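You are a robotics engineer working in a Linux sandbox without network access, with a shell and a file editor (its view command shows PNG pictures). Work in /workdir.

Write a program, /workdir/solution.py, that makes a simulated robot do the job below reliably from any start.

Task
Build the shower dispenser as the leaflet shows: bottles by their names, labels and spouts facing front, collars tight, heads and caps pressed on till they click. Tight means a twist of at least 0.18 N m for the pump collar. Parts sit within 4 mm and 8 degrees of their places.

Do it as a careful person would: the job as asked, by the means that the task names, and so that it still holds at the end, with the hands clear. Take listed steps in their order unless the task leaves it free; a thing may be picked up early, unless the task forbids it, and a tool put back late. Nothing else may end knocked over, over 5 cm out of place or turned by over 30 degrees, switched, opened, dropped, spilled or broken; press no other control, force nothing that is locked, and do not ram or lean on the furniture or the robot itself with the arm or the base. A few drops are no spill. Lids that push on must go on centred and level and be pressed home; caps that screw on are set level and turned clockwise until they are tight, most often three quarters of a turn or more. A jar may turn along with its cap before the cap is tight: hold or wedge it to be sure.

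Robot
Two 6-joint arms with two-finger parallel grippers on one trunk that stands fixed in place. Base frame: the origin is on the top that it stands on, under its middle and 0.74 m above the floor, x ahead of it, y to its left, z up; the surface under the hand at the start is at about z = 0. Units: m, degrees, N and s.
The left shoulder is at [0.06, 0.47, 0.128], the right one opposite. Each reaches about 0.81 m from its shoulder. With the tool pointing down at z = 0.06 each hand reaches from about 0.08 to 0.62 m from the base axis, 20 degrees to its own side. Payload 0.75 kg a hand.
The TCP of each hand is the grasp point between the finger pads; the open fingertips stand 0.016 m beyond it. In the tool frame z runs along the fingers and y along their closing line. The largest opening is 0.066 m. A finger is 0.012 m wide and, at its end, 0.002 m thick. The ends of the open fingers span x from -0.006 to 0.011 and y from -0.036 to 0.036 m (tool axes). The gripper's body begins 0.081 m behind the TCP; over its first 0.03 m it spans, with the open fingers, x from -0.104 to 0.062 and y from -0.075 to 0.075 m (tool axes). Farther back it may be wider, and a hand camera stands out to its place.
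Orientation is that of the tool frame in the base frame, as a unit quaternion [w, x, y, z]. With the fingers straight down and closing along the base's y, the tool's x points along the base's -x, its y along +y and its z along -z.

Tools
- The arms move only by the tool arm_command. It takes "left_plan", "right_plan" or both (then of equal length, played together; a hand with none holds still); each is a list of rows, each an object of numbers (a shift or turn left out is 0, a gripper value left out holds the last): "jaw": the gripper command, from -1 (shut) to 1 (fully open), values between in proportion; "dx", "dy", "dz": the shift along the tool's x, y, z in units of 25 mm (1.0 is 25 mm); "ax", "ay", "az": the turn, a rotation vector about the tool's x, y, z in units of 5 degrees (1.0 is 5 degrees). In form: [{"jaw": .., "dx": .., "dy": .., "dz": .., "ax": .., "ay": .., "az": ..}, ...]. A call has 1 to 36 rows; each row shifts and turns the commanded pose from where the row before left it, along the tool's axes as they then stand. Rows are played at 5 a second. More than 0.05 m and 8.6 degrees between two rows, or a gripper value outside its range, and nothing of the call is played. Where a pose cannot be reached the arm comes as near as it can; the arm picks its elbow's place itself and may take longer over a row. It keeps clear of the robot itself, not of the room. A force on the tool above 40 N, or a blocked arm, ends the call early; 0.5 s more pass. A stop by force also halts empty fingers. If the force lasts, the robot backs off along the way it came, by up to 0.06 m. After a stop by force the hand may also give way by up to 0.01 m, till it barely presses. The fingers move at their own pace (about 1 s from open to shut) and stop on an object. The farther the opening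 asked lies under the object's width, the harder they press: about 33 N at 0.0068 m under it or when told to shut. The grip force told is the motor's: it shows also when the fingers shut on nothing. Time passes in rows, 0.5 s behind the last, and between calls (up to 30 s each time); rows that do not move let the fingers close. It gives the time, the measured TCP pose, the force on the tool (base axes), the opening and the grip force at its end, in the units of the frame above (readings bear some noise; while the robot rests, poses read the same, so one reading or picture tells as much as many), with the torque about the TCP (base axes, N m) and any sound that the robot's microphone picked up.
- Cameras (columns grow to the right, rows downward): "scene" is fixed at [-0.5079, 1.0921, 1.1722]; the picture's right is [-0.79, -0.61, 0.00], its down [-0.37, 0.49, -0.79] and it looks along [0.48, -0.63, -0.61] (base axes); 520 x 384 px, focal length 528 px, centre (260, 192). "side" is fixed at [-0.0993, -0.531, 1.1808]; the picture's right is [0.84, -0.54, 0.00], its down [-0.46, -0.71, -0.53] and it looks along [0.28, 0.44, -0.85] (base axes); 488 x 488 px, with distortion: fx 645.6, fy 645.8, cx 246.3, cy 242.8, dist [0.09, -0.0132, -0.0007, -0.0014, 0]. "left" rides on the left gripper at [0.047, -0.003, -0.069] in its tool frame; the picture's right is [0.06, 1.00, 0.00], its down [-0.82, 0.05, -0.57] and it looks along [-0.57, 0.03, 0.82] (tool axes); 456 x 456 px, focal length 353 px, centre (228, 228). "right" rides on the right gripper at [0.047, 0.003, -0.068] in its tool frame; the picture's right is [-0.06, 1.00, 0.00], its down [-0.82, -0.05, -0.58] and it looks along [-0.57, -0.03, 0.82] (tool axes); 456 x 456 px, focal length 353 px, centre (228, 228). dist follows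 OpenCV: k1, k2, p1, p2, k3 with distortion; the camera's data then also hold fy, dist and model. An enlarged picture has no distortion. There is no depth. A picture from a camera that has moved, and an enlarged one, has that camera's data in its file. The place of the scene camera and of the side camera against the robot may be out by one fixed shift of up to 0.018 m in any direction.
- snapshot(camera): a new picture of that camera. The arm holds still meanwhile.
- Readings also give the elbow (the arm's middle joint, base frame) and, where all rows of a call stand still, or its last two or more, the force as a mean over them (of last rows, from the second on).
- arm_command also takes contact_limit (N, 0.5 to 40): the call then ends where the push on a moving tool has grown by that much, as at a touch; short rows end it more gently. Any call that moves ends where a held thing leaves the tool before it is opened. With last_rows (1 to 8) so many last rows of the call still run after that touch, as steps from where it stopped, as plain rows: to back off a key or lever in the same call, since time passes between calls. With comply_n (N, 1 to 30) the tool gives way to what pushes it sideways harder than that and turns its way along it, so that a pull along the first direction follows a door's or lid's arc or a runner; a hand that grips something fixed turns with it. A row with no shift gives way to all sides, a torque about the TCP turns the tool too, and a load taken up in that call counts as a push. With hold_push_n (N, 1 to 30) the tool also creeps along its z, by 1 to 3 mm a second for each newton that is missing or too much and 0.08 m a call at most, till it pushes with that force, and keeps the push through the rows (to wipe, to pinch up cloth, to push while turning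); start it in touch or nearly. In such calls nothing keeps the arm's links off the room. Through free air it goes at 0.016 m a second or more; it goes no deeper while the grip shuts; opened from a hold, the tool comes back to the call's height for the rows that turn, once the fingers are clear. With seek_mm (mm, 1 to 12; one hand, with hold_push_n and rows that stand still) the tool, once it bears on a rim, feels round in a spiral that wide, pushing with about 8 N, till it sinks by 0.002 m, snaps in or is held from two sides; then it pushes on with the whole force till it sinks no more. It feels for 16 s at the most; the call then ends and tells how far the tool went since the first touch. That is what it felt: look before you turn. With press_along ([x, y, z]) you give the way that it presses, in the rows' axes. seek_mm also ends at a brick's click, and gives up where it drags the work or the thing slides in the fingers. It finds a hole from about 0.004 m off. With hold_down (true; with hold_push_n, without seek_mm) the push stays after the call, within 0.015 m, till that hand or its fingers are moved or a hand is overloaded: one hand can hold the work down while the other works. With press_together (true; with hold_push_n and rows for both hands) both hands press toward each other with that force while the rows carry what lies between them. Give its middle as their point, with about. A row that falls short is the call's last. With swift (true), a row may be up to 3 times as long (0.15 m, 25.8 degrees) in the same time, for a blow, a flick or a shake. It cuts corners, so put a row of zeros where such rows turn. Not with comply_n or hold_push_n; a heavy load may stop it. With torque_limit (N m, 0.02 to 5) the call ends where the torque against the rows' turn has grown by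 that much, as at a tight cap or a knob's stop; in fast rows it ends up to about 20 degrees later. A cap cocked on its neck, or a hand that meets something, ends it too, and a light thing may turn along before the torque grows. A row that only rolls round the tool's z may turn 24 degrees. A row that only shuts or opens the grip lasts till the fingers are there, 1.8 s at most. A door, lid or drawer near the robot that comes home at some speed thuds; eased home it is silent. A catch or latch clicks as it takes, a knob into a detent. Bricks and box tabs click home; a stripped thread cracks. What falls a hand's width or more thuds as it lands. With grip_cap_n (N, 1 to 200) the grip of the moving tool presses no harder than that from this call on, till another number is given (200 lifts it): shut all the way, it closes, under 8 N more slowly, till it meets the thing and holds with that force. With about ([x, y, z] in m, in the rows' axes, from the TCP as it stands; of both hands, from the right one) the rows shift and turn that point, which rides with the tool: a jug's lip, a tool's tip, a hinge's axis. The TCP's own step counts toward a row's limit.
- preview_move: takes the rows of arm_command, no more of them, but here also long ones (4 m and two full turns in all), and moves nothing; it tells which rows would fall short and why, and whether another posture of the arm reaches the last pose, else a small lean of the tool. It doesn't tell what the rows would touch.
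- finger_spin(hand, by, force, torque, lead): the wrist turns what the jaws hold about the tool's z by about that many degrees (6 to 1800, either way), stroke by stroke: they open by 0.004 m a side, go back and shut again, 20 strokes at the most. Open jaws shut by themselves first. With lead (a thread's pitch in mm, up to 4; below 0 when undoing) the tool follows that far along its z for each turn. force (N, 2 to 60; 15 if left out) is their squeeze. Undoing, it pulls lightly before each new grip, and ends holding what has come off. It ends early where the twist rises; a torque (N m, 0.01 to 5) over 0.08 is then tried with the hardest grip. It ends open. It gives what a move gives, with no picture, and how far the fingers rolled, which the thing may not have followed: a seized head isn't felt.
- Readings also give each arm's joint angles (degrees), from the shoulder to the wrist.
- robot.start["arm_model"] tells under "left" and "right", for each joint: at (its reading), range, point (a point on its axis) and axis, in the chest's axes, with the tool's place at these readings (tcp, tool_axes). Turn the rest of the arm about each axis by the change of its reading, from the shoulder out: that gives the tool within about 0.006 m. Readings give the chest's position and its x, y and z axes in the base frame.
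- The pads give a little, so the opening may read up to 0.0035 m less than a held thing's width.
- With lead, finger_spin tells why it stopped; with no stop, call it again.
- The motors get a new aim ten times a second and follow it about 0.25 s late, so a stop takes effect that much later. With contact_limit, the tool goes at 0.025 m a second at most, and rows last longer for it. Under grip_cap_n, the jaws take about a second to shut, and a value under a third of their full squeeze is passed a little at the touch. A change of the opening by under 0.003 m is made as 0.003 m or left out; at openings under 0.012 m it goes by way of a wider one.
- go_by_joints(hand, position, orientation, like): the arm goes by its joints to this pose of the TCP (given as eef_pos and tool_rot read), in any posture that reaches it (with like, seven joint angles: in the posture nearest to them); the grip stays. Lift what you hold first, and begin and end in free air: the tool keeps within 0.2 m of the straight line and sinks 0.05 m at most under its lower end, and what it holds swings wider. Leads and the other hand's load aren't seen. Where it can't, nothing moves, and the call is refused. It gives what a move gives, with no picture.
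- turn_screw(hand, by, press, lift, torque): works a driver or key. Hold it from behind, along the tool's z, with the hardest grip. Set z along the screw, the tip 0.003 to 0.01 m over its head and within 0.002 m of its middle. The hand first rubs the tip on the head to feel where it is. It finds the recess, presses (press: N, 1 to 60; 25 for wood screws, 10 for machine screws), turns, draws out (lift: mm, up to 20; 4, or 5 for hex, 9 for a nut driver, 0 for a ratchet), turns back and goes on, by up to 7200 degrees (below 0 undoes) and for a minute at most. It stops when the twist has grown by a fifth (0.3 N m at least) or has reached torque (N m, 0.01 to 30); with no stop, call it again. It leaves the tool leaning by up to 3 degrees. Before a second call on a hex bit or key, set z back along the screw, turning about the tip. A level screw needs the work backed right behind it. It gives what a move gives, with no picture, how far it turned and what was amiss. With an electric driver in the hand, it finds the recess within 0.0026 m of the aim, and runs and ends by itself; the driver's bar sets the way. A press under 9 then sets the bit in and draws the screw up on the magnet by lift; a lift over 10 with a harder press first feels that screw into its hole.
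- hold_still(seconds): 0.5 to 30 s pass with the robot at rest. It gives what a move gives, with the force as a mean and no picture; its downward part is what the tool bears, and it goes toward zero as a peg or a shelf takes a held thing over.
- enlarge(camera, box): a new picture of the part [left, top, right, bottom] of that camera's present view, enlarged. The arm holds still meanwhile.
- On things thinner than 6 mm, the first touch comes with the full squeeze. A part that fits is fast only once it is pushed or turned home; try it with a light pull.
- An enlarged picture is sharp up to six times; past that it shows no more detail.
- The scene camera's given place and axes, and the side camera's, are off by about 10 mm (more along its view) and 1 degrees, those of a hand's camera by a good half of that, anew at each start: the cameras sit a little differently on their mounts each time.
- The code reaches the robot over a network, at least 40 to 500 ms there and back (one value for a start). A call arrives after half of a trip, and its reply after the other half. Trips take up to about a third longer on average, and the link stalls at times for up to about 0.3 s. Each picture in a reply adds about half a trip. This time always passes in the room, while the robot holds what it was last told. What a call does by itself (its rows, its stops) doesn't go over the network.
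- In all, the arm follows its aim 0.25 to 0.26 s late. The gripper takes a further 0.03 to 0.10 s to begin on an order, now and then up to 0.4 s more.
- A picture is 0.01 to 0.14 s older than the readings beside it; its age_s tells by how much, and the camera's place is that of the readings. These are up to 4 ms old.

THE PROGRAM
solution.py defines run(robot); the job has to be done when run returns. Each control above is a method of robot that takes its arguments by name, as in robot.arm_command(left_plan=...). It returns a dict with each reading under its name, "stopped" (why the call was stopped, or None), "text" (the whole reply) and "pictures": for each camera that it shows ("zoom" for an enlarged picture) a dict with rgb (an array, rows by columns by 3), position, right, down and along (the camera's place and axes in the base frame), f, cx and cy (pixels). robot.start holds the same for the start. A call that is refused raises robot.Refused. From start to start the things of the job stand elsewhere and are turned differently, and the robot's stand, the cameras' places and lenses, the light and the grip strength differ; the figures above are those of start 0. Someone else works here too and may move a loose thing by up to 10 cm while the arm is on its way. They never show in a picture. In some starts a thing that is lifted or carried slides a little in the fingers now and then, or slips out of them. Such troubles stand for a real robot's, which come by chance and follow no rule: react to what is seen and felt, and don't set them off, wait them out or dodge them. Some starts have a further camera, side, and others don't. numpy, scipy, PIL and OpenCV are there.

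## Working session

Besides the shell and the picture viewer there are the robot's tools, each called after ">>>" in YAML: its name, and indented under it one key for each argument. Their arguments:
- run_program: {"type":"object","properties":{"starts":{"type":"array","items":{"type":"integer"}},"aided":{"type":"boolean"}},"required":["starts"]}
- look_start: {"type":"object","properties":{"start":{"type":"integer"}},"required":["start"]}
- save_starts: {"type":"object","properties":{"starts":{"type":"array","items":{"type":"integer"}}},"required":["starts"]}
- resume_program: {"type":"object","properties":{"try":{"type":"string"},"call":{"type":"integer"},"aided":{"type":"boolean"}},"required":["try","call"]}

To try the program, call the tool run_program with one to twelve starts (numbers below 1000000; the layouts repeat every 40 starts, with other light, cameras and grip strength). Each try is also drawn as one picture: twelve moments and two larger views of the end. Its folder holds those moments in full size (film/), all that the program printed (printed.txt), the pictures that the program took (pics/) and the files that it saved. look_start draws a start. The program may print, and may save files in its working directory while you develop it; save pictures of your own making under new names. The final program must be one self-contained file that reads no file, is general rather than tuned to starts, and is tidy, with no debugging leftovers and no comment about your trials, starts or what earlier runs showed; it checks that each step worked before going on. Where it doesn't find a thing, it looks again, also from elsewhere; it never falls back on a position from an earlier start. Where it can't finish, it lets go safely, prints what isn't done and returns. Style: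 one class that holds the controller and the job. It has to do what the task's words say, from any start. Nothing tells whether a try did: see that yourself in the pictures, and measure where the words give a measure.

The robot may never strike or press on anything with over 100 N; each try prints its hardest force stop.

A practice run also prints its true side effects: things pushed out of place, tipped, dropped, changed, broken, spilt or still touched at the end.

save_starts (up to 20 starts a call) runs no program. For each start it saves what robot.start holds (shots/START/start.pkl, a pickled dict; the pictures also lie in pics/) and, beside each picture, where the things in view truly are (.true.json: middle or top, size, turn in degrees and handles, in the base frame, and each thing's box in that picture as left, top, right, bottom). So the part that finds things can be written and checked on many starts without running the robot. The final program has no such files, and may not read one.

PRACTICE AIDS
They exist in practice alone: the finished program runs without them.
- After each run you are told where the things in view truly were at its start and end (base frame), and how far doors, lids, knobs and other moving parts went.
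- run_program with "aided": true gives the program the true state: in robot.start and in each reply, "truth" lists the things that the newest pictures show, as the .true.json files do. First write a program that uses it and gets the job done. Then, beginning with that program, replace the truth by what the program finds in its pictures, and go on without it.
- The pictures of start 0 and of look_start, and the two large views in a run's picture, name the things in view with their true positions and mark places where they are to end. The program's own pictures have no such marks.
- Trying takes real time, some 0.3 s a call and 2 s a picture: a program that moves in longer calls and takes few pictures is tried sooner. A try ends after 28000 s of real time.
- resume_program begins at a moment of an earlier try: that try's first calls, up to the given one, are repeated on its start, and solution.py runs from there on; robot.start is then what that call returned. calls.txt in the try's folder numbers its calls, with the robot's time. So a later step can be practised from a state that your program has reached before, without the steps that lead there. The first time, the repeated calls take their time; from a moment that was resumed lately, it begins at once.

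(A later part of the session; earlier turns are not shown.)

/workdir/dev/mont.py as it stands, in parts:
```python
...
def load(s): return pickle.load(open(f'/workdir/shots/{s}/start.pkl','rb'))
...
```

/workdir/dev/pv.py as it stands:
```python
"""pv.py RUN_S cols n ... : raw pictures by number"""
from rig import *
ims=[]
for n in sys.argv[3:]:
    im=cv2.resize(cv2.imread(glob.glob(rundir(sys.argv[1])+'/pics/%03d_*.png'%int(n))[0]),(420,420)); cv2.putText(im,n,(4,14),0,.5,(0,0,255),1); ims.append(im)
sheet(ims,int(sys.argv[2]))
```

```bash
cd /workdir && sed -n 76,230p src/30_vision.py; for s in 70 73 117; do echo $s; ls runs/049_start$s/pics/*.png | sed 's/.*\///; s/.png//; s/_left/L/; s/_right/R/' | sort -n | tr '\n' ' ' | cut -c1-700; echo; done
```

```text
    score = (here >= before) * (here > after) * here * np.exp(-0.5 * (steps[2:-2] / reach) ** 2)
    best = np.arange(len(score)), score.argmax(1)
    shift = 0.25 * (before - after)[best] / np.minimum((before - 2 * here + after)[best], -1e-6)
    found = score[best] > 0
    return (steps[2:-2][best[1]] + shift) * found, np.minimum(here[best] / 0.08, 1) * found


def fit(views, form, pose, spread, reaches=(6, 4, 3, 2, 2), others=(), prior=None, pivot=ORIGIN):
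    """Move a shape until its edges lie on those in the views.

    spread is how far it may leave its prior pose along (m) and about (degrees) the axes of pivot,
    a frame fixed to it. The result's quality is the share of its visible edge points that were found.
    """
    prior = pose if prior is None else prior
    lever = np.array([untwist(inverse(pivot) @ twist(1e-6 * step) @ pivot) for step in np.eye(6)]) / 1e-6
    stiffness = lever / (np.r_[spread[:3], np.radians(spread[3:])] + 1e-6) ** 2 @ lever.T
    result = Record(pose=pose, quality=0.0, count=0, information=np.zeros((6, 6)))
    for reach in reaches:
        rows = [np.zeros((0, 8))]
        for view in views:
            edges = visible_edges(view, form, pose, others)
            if len(edges.points):
                relative = inverse(view.pose) @ pose
                seen = apply(relative, edges.points)
                depth = -(edges.normal * seen[:, :2]).sum(1) / seen[:, 2]
                shift = np.c_[edges.normal, depth] * view.f / seen[:, 2:] @ relative[:3, :3]
                rows.append(np.column_stack([shift, np.cross(edges.points, shift),
                                             *nearest_edges(view, edges, reach)]))
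        rows = np.vstack(rows)
        if len(rows) < 8:
            return result
        slope, gap, clear = rows[:, :6], rows[:, 6], rows[:, 7]
        away, step = untwist(inverse(prior) @ pose), np.zeros(6)
        for scale in (1, 0.6, 0.4, 0.3, 0.3):
            weighted = slope.T * clear / (1 + ((gap - slope @ step) / (scale * reach)) ** 2) ** 2
            step = solve(weighted @ slope + stiffness, weighted @ gap - stiffness @ away)
        pose = pose @ twist(step)
        result = Record(pose=pose, quality=np.mean(clear * (abs(gap - slope @ step) < 0.4 * reach)),
                        count=len(rows), information=weighted @ slope)
    return result


def edge_maps(view):
    """How much of an edge the picture has at each pixel, for twelve directions."""
    gx = cv2.Sobel(view.tone, cv2.CV_32F, 1, 0, scale=1 / 8)
    gy = cv2.Sobel(view.tone, cv2.CV_32F, 0, 1, scale=1 / 8)
    xx, xy, yy = (gx * gx).sum(2), (gx * gy).sum(2), (gy * gy).sum(2)
    direction = 0.5 * np.arctan2(2 * xy, xx - yy)
    strength = (xx + yy) / (xx + yy + 0.06**2) * view.free
    return [cv2.GaussianBlur(strength * (np.cos(direction - k * np.pi / 12) ** 12 - 0.25), (0, 0), 1.5)
            for k in range(12)]


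def peaks(score, window):
    """Rows and columns of a map's local maxima, the highest first."""
    places = np.argwhere(score >= cv2.dilate(score, np.ones((window, window), np.uint8)))
    return places[np.argsort(-score[tuple(places.T)])]


def slide(view, form, poses, axes, reach, others=()):
    """Shift each pose along two axes to where its edges match the view; the best come first."""
    maps, scored = np.array(edge_maps(view)), []
    for pose in poses:
        edges = visible_edges(view, form, pose, others)
        if len(edges.points) >= 8:
            layers = (np.arctan2(*edges.normal.T[::-1]) * 12 / np.pi).round().astype(int) % 12
            seen = apply(inverse(view.pose) @ pose, edges.points).astype(np.float32)
            count = int(np.clip(1.4 * reach * view.f / np.median(seen[:, 2]), 3, 45))
            shifts = np.dstack(np.meshgrid(*[np.linspace(-reach, reach, count)] * 2)) @ axes
            where = pixels(view, seen + np.float32(shifts @ view.pose[:3, :3])[:, :, None])
            where = where.round().astype(int).clip(0, np.array(view.free.shape[::-1]) - 1)
            score = maps[layers, where[..., 1], where[..., 0]].sum(2)
            scored += [(score[i, j], at(*shifts[i, j]) @ pose) for i, j in peaks(score, 5)[:4]]
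    return [pose for _, pose in sorted(scored, key=lambda item: -item[0])]


def best_fit(view, form, starts, prior, spread, others=(), pivot=ORIGIN):
    depth = norm(apply(prior, form.bounds.mean(0)) - view.pose[:3, 3])
    fine = max(2, round(0.0008 * view.f / depth))
    fits = [fit([view], form, start, spread, (2 * fine, 2 * fine, fine + 1, fine, fine), others, prior, pivot)
            for start in [prior] + starts[:4]]
    return max(fits, key=lambda found: (found.quality + 0.03 * (found is fits[0])) * found.count**0.5)


def refit(view, form, pose, spread, others=()):
    """Fit a shape that stands near a pose, from the best starts that spread allows."""
    step = math.degrees(0.003 / abs(form.bounds[:, :2]).max())
    turns, rises = int(2 * spread[5] / step), int(2.1 * spread[2] / 0.003)
    poses = [pose @ at(z=0.003 * i, yaw=step * k)
             for i in range(-rises, rises + 1) for k in range(-turns, turns + 1)]
    return best_fit(view, form, slide(view, form, poses, np.eye(3)[:2], 3 * spread[0], others),
                    pose, spread, others)


def table_colour(view):
    """The colour of the bare table in a view; it tells the view's light."""
    colours = view.rgb[::4, ::4][view.free[::4, ::4] > 0] + 1
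    red, green, blue = colours.T
    bluish = colours[(blue > 1.1 * red) & (green > 1.04 * red) & (blue > 0.98 * green) & (green > 50)]
    return np.median(bluish, 0) if len(bluish) > 600 else TABLE_COLOUR


def tints(view):
    """The red, green and blue of each pixel against those of the table, as logarithms."""
    return np.moveaxis(np.log((view.rgb + 5) / (table_colour(view) + 5)), 2, 0)


def sighting(q, view, found, slack=0.0003):
    """A fitted pose in the camera's frame, with its weight."""
    spread = 4 * inv(found.information + np.diag([1e2] * 3 + [1.0] * 3))
    spread += np.diag(np.repeat([slack, 4 * slack], 3) ** 2)
    return q, inverse(view.pose) @ found.pose, np.linalg.cholesky(inv(spread)).T


def sight_fingers(arm, views):
    """Find the camera's place on the hand from the fingers, which stay sharp in the mean picture."""
    mean = np.mean([view.rgb for view in views], 0)
    view = Record(tone=np.log(mean + 200) * 3, free=np.pad(np.ones_like(views[0].free)[8:, 8:], 4),
                  f=views[0].f, centre=views[0].centre, pose=arm.mount)
    form = finger_shape(views[0].opening)
    found = max((fit([view], form, at(*arm.mount[:3, 2] * farther), (0.01,) * 3 + (0.3,) * 3,
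                     (50, 30, 15, 8, 4, 3), prior=np.eye(4))
                 for farther in np.arange(-0.03, 0.031, 0.01)), key=lambda f: f.quality * f.count)
    return sighting(None, view, found, 0.0005)


def sight_base(view, starts):
    """Fit the base freely in one view, and tell whether it is plainly seen."""
    found = max((fit([view], BASE, start, (0.03,) * 3 + (6,) * 3, (6, 6, 4, 4, 3, 2, 2)) for start in starts),
                key=lambda found: found.quality)
    found.plain = found.quality > 0.55 and found.count > 130
    return found


def spot_base(view):
    """Sight the base anywhere in a view, beginning at the likeliest dark or grey patch of its size."""
    xs, ys = np.arange(0.1, 0.45, 0.004), np.arange(-0.35, 0.35, 0.004)
    where = pixels(view, apply(inverse(view.pose), plane(xs, ys, DECK)))
    red, green, blue = tints(view)
    grey, fits = (red - blue > 0.17) & (red - blue < 0.8) & (green < -0.3), []
    for mask in (grey | (green < -0.55), grey, green < -0.4):
        above = sample((np.float32(mask) - 0.5) * view.free, where)
        i, j = peaks(cv2.blur(above, (62, 29)) - 0.78 * cv2.blur(above, (72, 39)), 3)[0]
        guess = at(xs[i] + 0.02, ys[j])
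        toward = (guess - view.pose)[:3, 3] / norm((guess - view.pose)[:3, 3])
        poses = [at(*toward * nearer) @ guess @ turn(2, yaw)
                 for yaw in range(-6, 7, 2) for nearer in np.arange(-0.03, 0.031, 0.01)]
        fits.append(sight_base(view, slide(view, BASE, poses, view.pose[:3, :2].T, 0.024)[:6] or [guess]))
        if fits[-1].plain and fits[-1].quality > 0.7:
            break
    return max(fits, key=lambda found: found.plain + found.quality)
70
000L 000R 000_scene 000_side 009L 012L 014L 016L 019L 021L 024L 026L 029L 031L 034L 036L 039L 041L 043L 049R 052R 054R 056R 059R 061R 064R 066R 069R 071R 074R 076R 079R 081R 083R 091L 094L 112L 115L 120L 126L 129L 133L 143L 148L 155L 157L 166L 172L 175L 178L 193L 198L 205L 207L 212L 218L 221L 224L 241L 246L 252L 254L 260L 265L 268L 272L 284L 290L 293L 299L 301L 307L 314L 316L 322L 328L 330L 336L 345L 347L 352L 357L 359L 362L 368L 370L 376L 382L 384L 391L 396L 399L 402L 420L 425L 432L 434L 439L 444L 448L 459L 464L 468L 495R 497R 504R 509R 513R 522R 527R 532R 554R 556R 562R 567R 570R 573R 605R 611R 617R 619R 624R 629R 633R 665R 667R 698R 704R 710R 712R 720R 725R 729R 760R 765R 771R 773R 781R 7

73
000L 000R 000_scene 000_side 009L 011L 014L 016L 018L 021L 024L 026L 029L 031L 034L 036L 039L 041L 043L 049R 051R 054R 056R 058R 061R 064R 066R 069R 071R 074R 076R 079R 081R 083R 090L 095L 114L 116L 123L 128L 130L 133L 139L 141L 150L 156L 159L 163L 175L 180L 186L 189L 194L 200L 203L 206L 218L 224L 231L 233L 240L 246L 250L 253L 265L 270L 277L 280L 285L 291L 295L 298L 312L 317L 320L 326L 328L 332L 334L 336L 342L 348L 351L 354L 356L 362L 368L 371L 374L 376L 382L 390L 397L 403L 406L 408L 410L 416L 418L 424L 429L 432L 435L 450L 455L 461L 463L 468L 474L 478L 488L 493L 497L 527R 529R 534R 539R 543R 552R 558R 562R 588R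 590R 596R 602R 606R 635R 640R 647R 649R 655R 660R 664R 694R 699R 705R 707R 712R 7

117
000L 000R 000_scene 000_side 010L 012L 015L 017L 020L 022L 025L 027L 030L 032L 035L 037L 040L 042L 045L 051R 053R 056R 058R 061R 063R 066R 068R 071R 073R 076R 078R 081R 083R 085R 093L 112L 114L 120L 125L 129L 132L 146L 151L 158L 160L 166L 172L 176L 180L 183L 187L 189L 193L 210L 212L 220L 225L 228L 232L 251L 257L 270L 272L 281L 286L 306R 308R 316R 321R 325R 328R 341R 346R 355L 357L 363L 368L 371L 374L 385L 397L 403L 409R 418L 420L 427L 432L 435L 438L 452L 472L 477L 483L 485L 490L 496L 500L 511L 516L 526R 528R 533R 538R 542R 555R 560R 564R 587R 589R 594R 599R 602R 605R 633R 638R 644R 647R 652R 657R 661R 691R 696R 702R 704R 710R 716R 720R 751R 756R 762R 764R 769R 774R 778R 788R 808R 813R 820L 8
```

```bash
cd /workdir/dev && python3 pv.py 049_70 4 284 290 293 299 301 307 314 322 345 347 352 357 382 384 391 396
```

```text
(no output)
```

View /workdir/view/a.png

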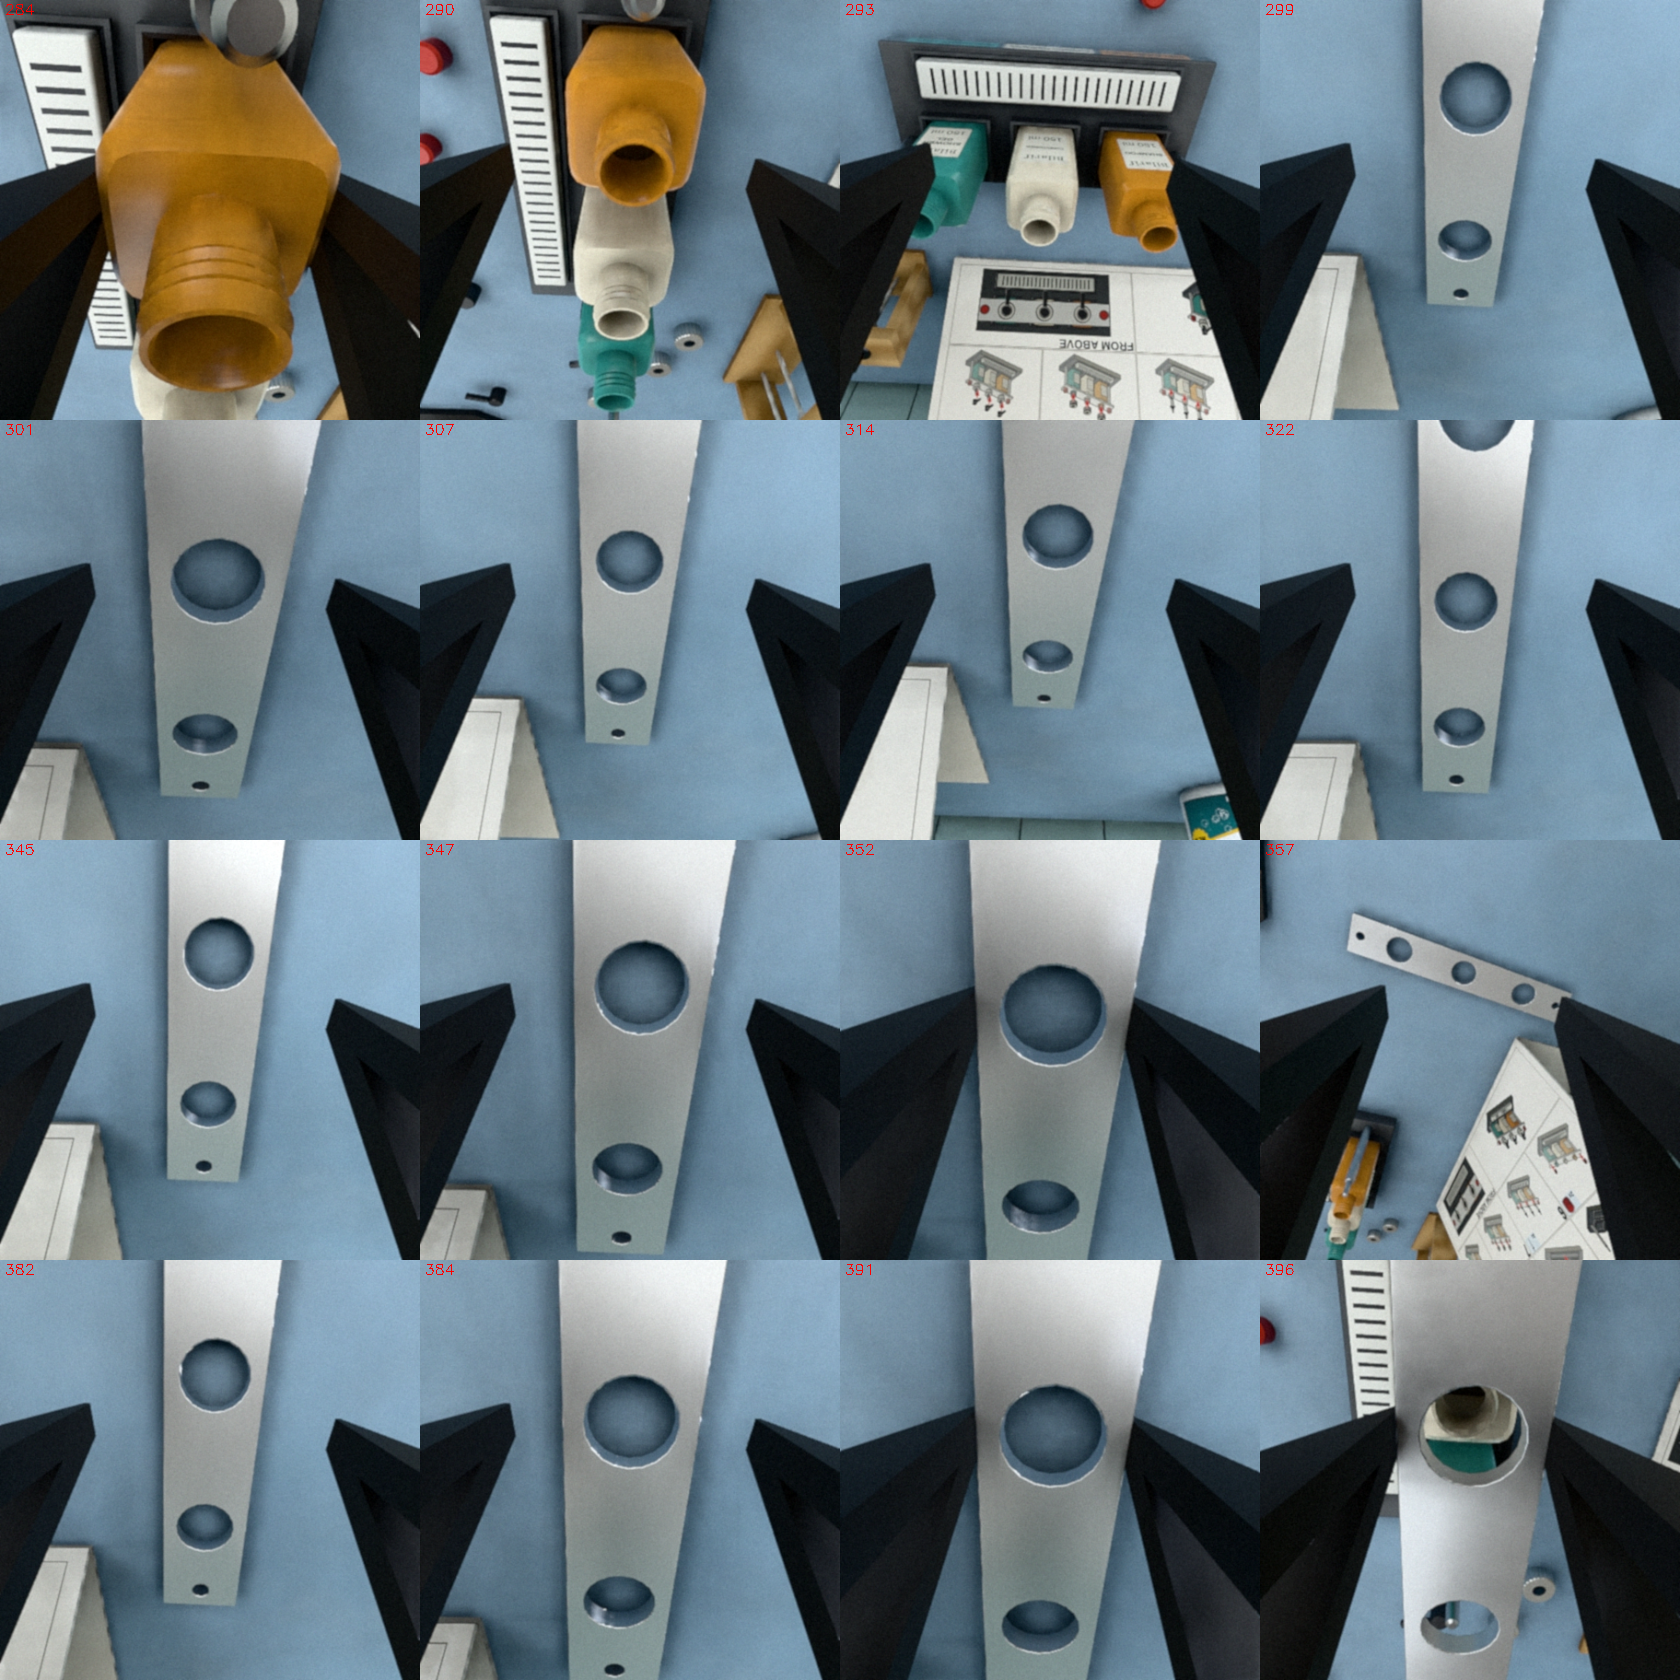

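```bash
cd /workdir/dev && python3 pv.py 049_73 4 90 95 114 116 123 128 130 133 139 141 150 156 159 163 175 180 && cp ../view/a.png ../view/b.png && python3 pv.py 049_73 4 312 317 320 326 328 332 336 342 348 351 356 362 397 403 408 418
```

```text
(no output)
```

View /workdir/view/b.png

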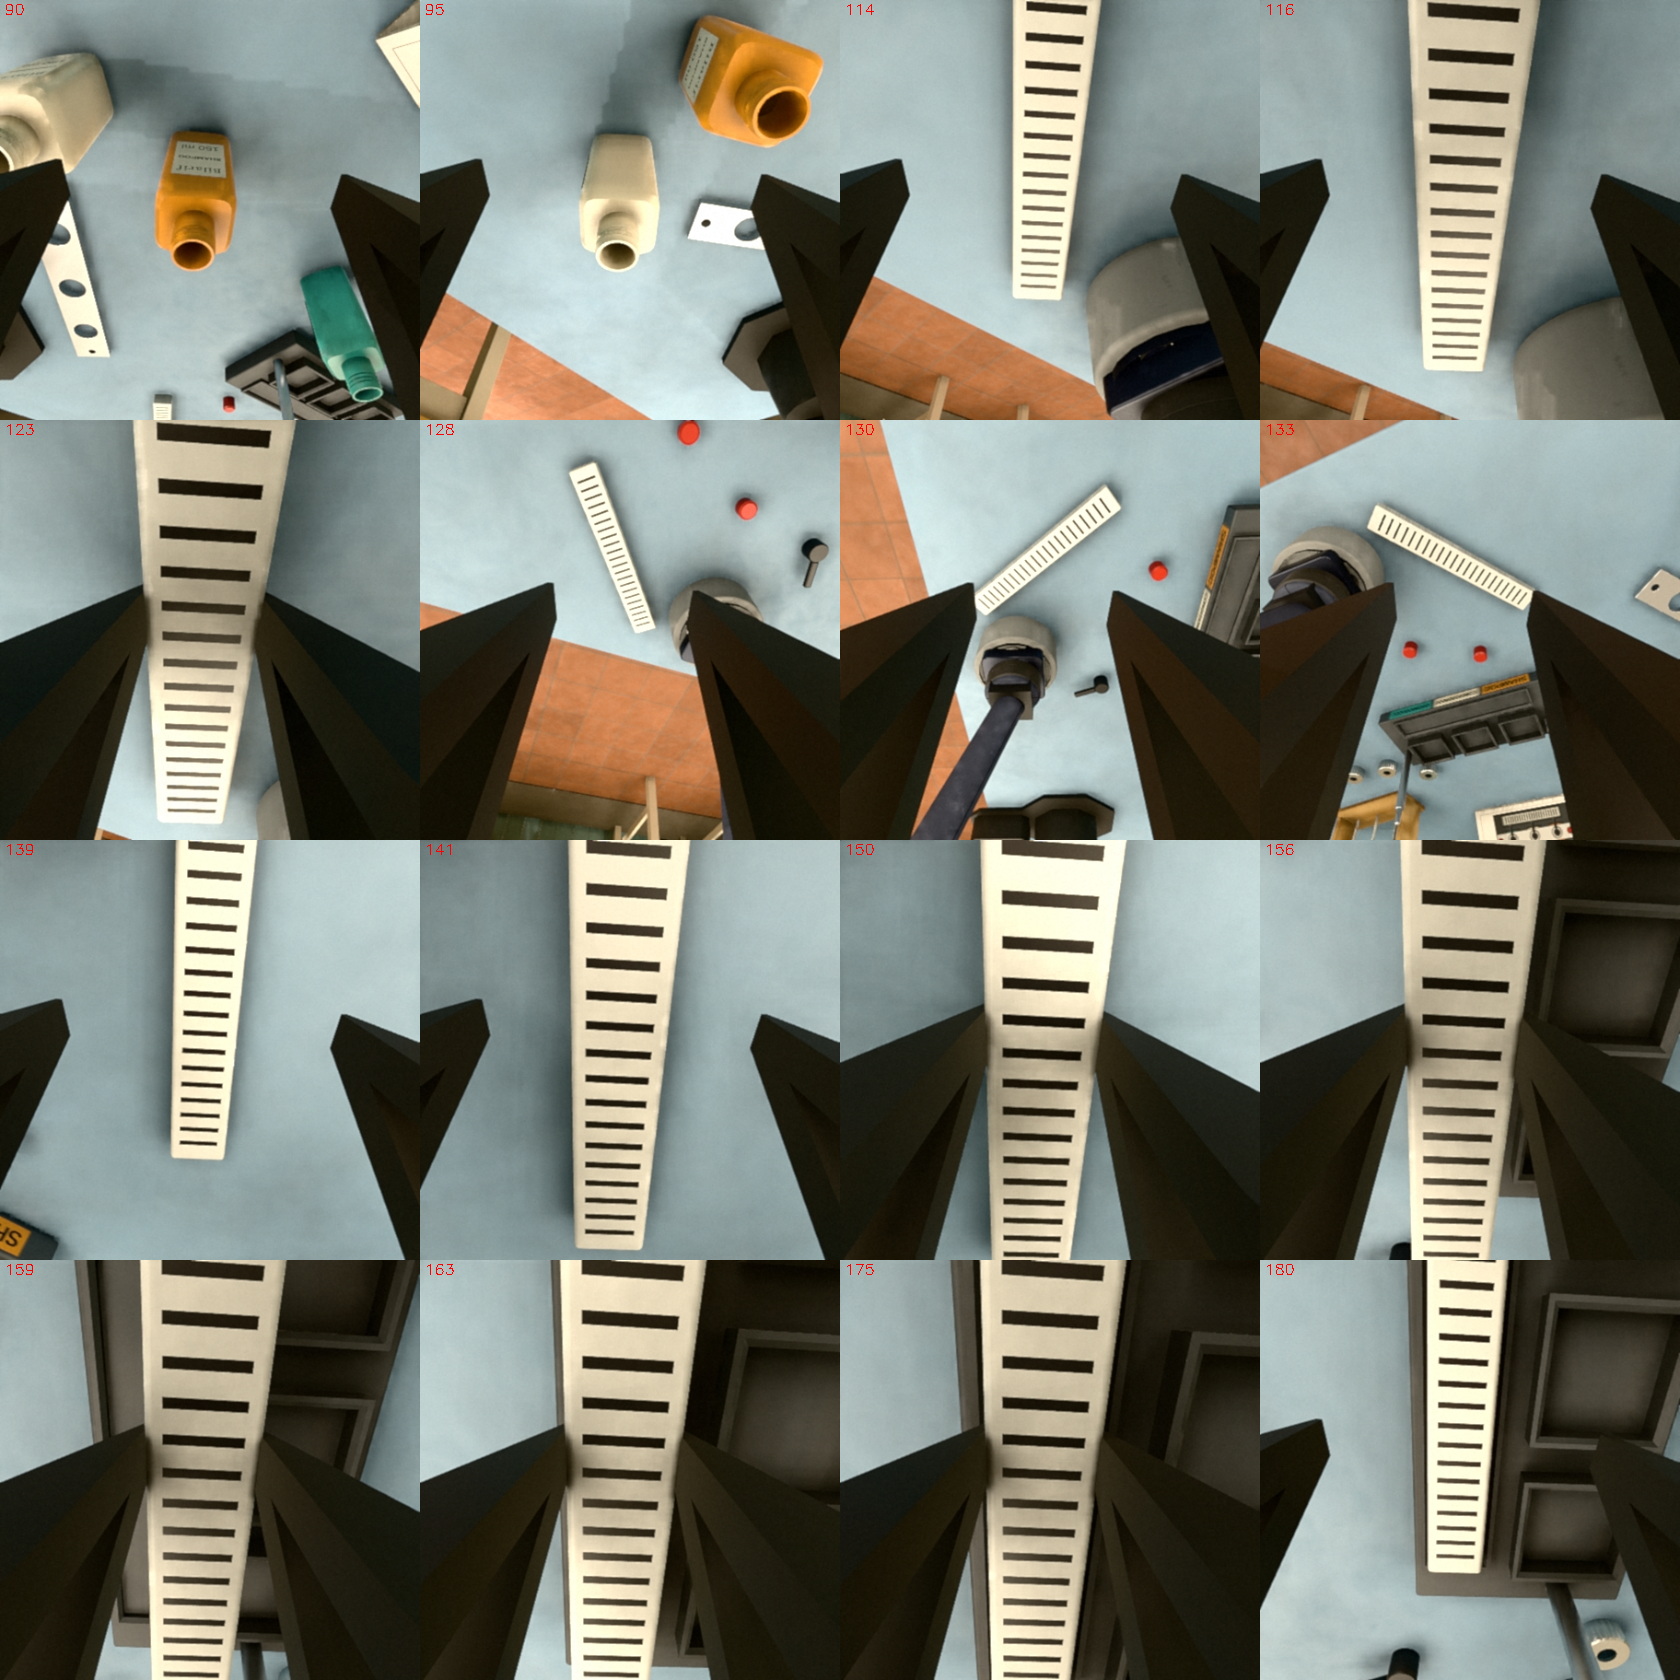

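View /workdir/view/a.png

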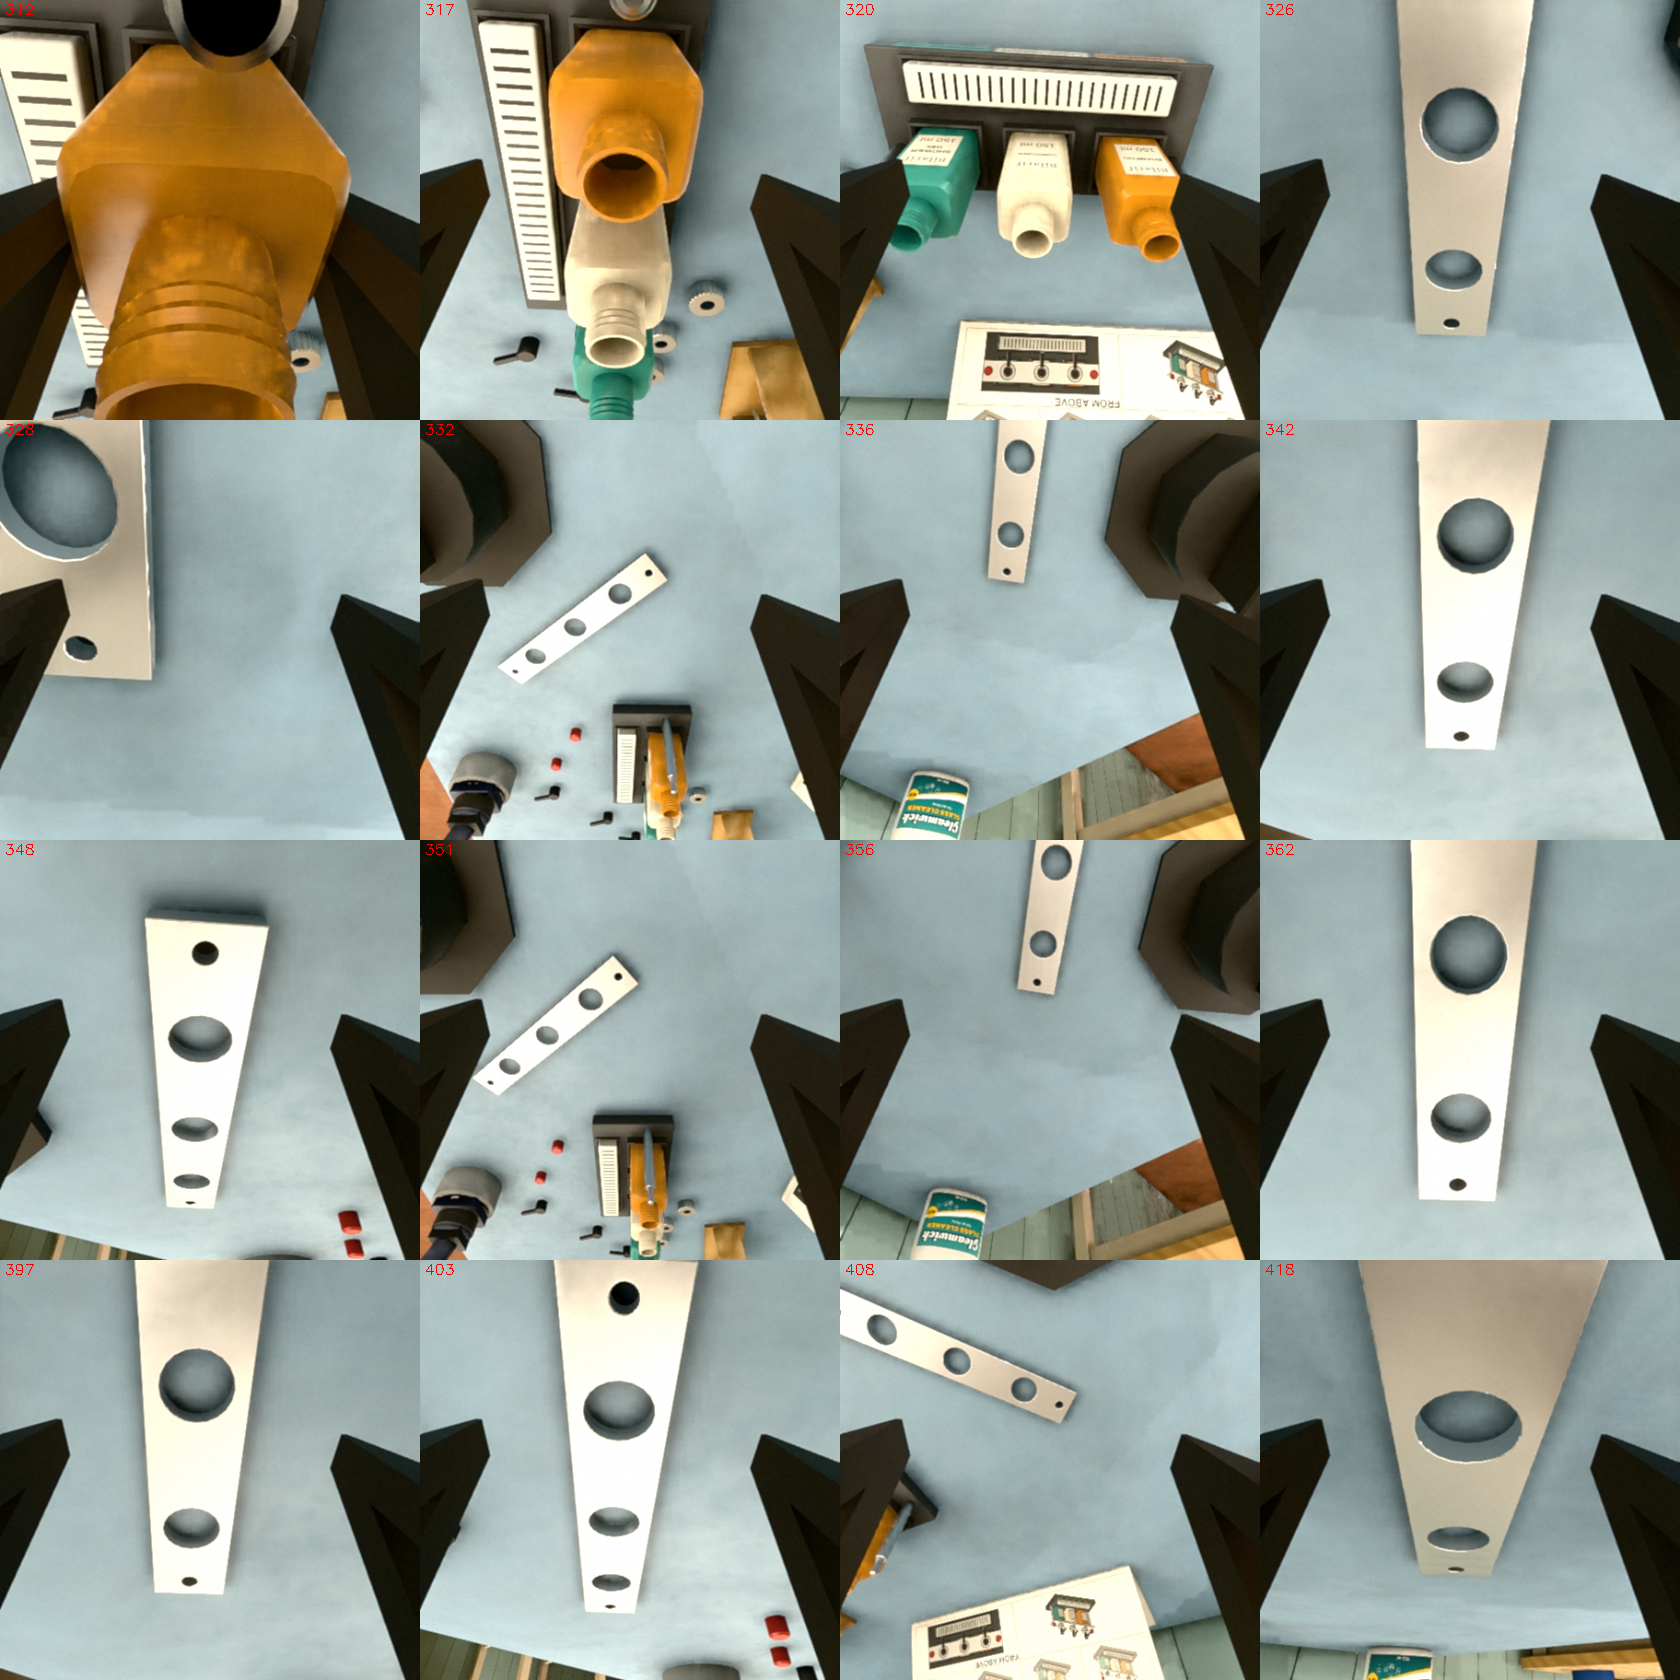

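```bash
cd /workdir/dev; python3 - <<'E'
import glob,json,numpy as np
F=sorted(glob.glob('/workdir/runs/049_start117/pics/*.json'),key=lambda f:int(f.split('/')[-1].split('_')[0]))
out=[]
for f in F:
    d=json.load(open(f)); n=int(f.split('/')[-1].split('_')[0])
    p=d.get('position') or d.get('pos')
    if n>90 and p[2]>.33: out.append('%s z%.2f'%(f.split('/')[-1][:-5],p[2]))
print(out)
E
```

```text
['176_left z0.37', '180_left z0.38', '183_left z0.39', '187_left z0.34', '189_left z0.34', '716_right z0.33', '720_right z0.33']
```

```bash
cd /workdir/dev && python3 pv.py 049_117 4 146 151 158 160 166 172 176 180 183 187 189 193 210 212 220 225 228 232 251 257; sed -n 160,200p ../runs/049_start117/calls.txt | tr '\n' ';'
```

```text
160 329.8 s arm_command;161 330.1 s snapshot;162 332.1 s preview_move;163 332.6 s preview_move;164 338.5 s arm_command;165 338.8 s snapshot;166 341.9 s arm_command;167 343.9 s arm_command;168 345.9 s arm_command;169 348.0 s arm_command;170 350.0 s arm_command;171 351.5 s arm_command;172 352.7 s arm_command;173 355.6 s arm_command;174 356.9 s arm_command;175 357.2 s preview_move;176 357.6 s preview_move;177 358.6 s arm_command;178 359.1 s preview_move;179 360.5 s arm_command;180 360.9 s snapshot;181 363.9 s arm_command;182 364.3 s snapshot;183 366.4 s arm_command;184 368.8 s arm_command;185 370.9 s arm_command;186 372.9 s arm_command;187 375.0 s arm_command;188 376.2 s arm_command;189 376.5 s snapshot;190 379.0 s arm_command;191 381.3 s arm_command;192 381.8 s preview_move;193 389.5 s arm_command;194 389.8 s snapshot;195 390.8 s preview_move;196 394.0 s arm_command;197 394.3 s snapshot;198 397.6 s arm_command;199 401.2 s arm_command;200 401.5 s snapshot;
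```

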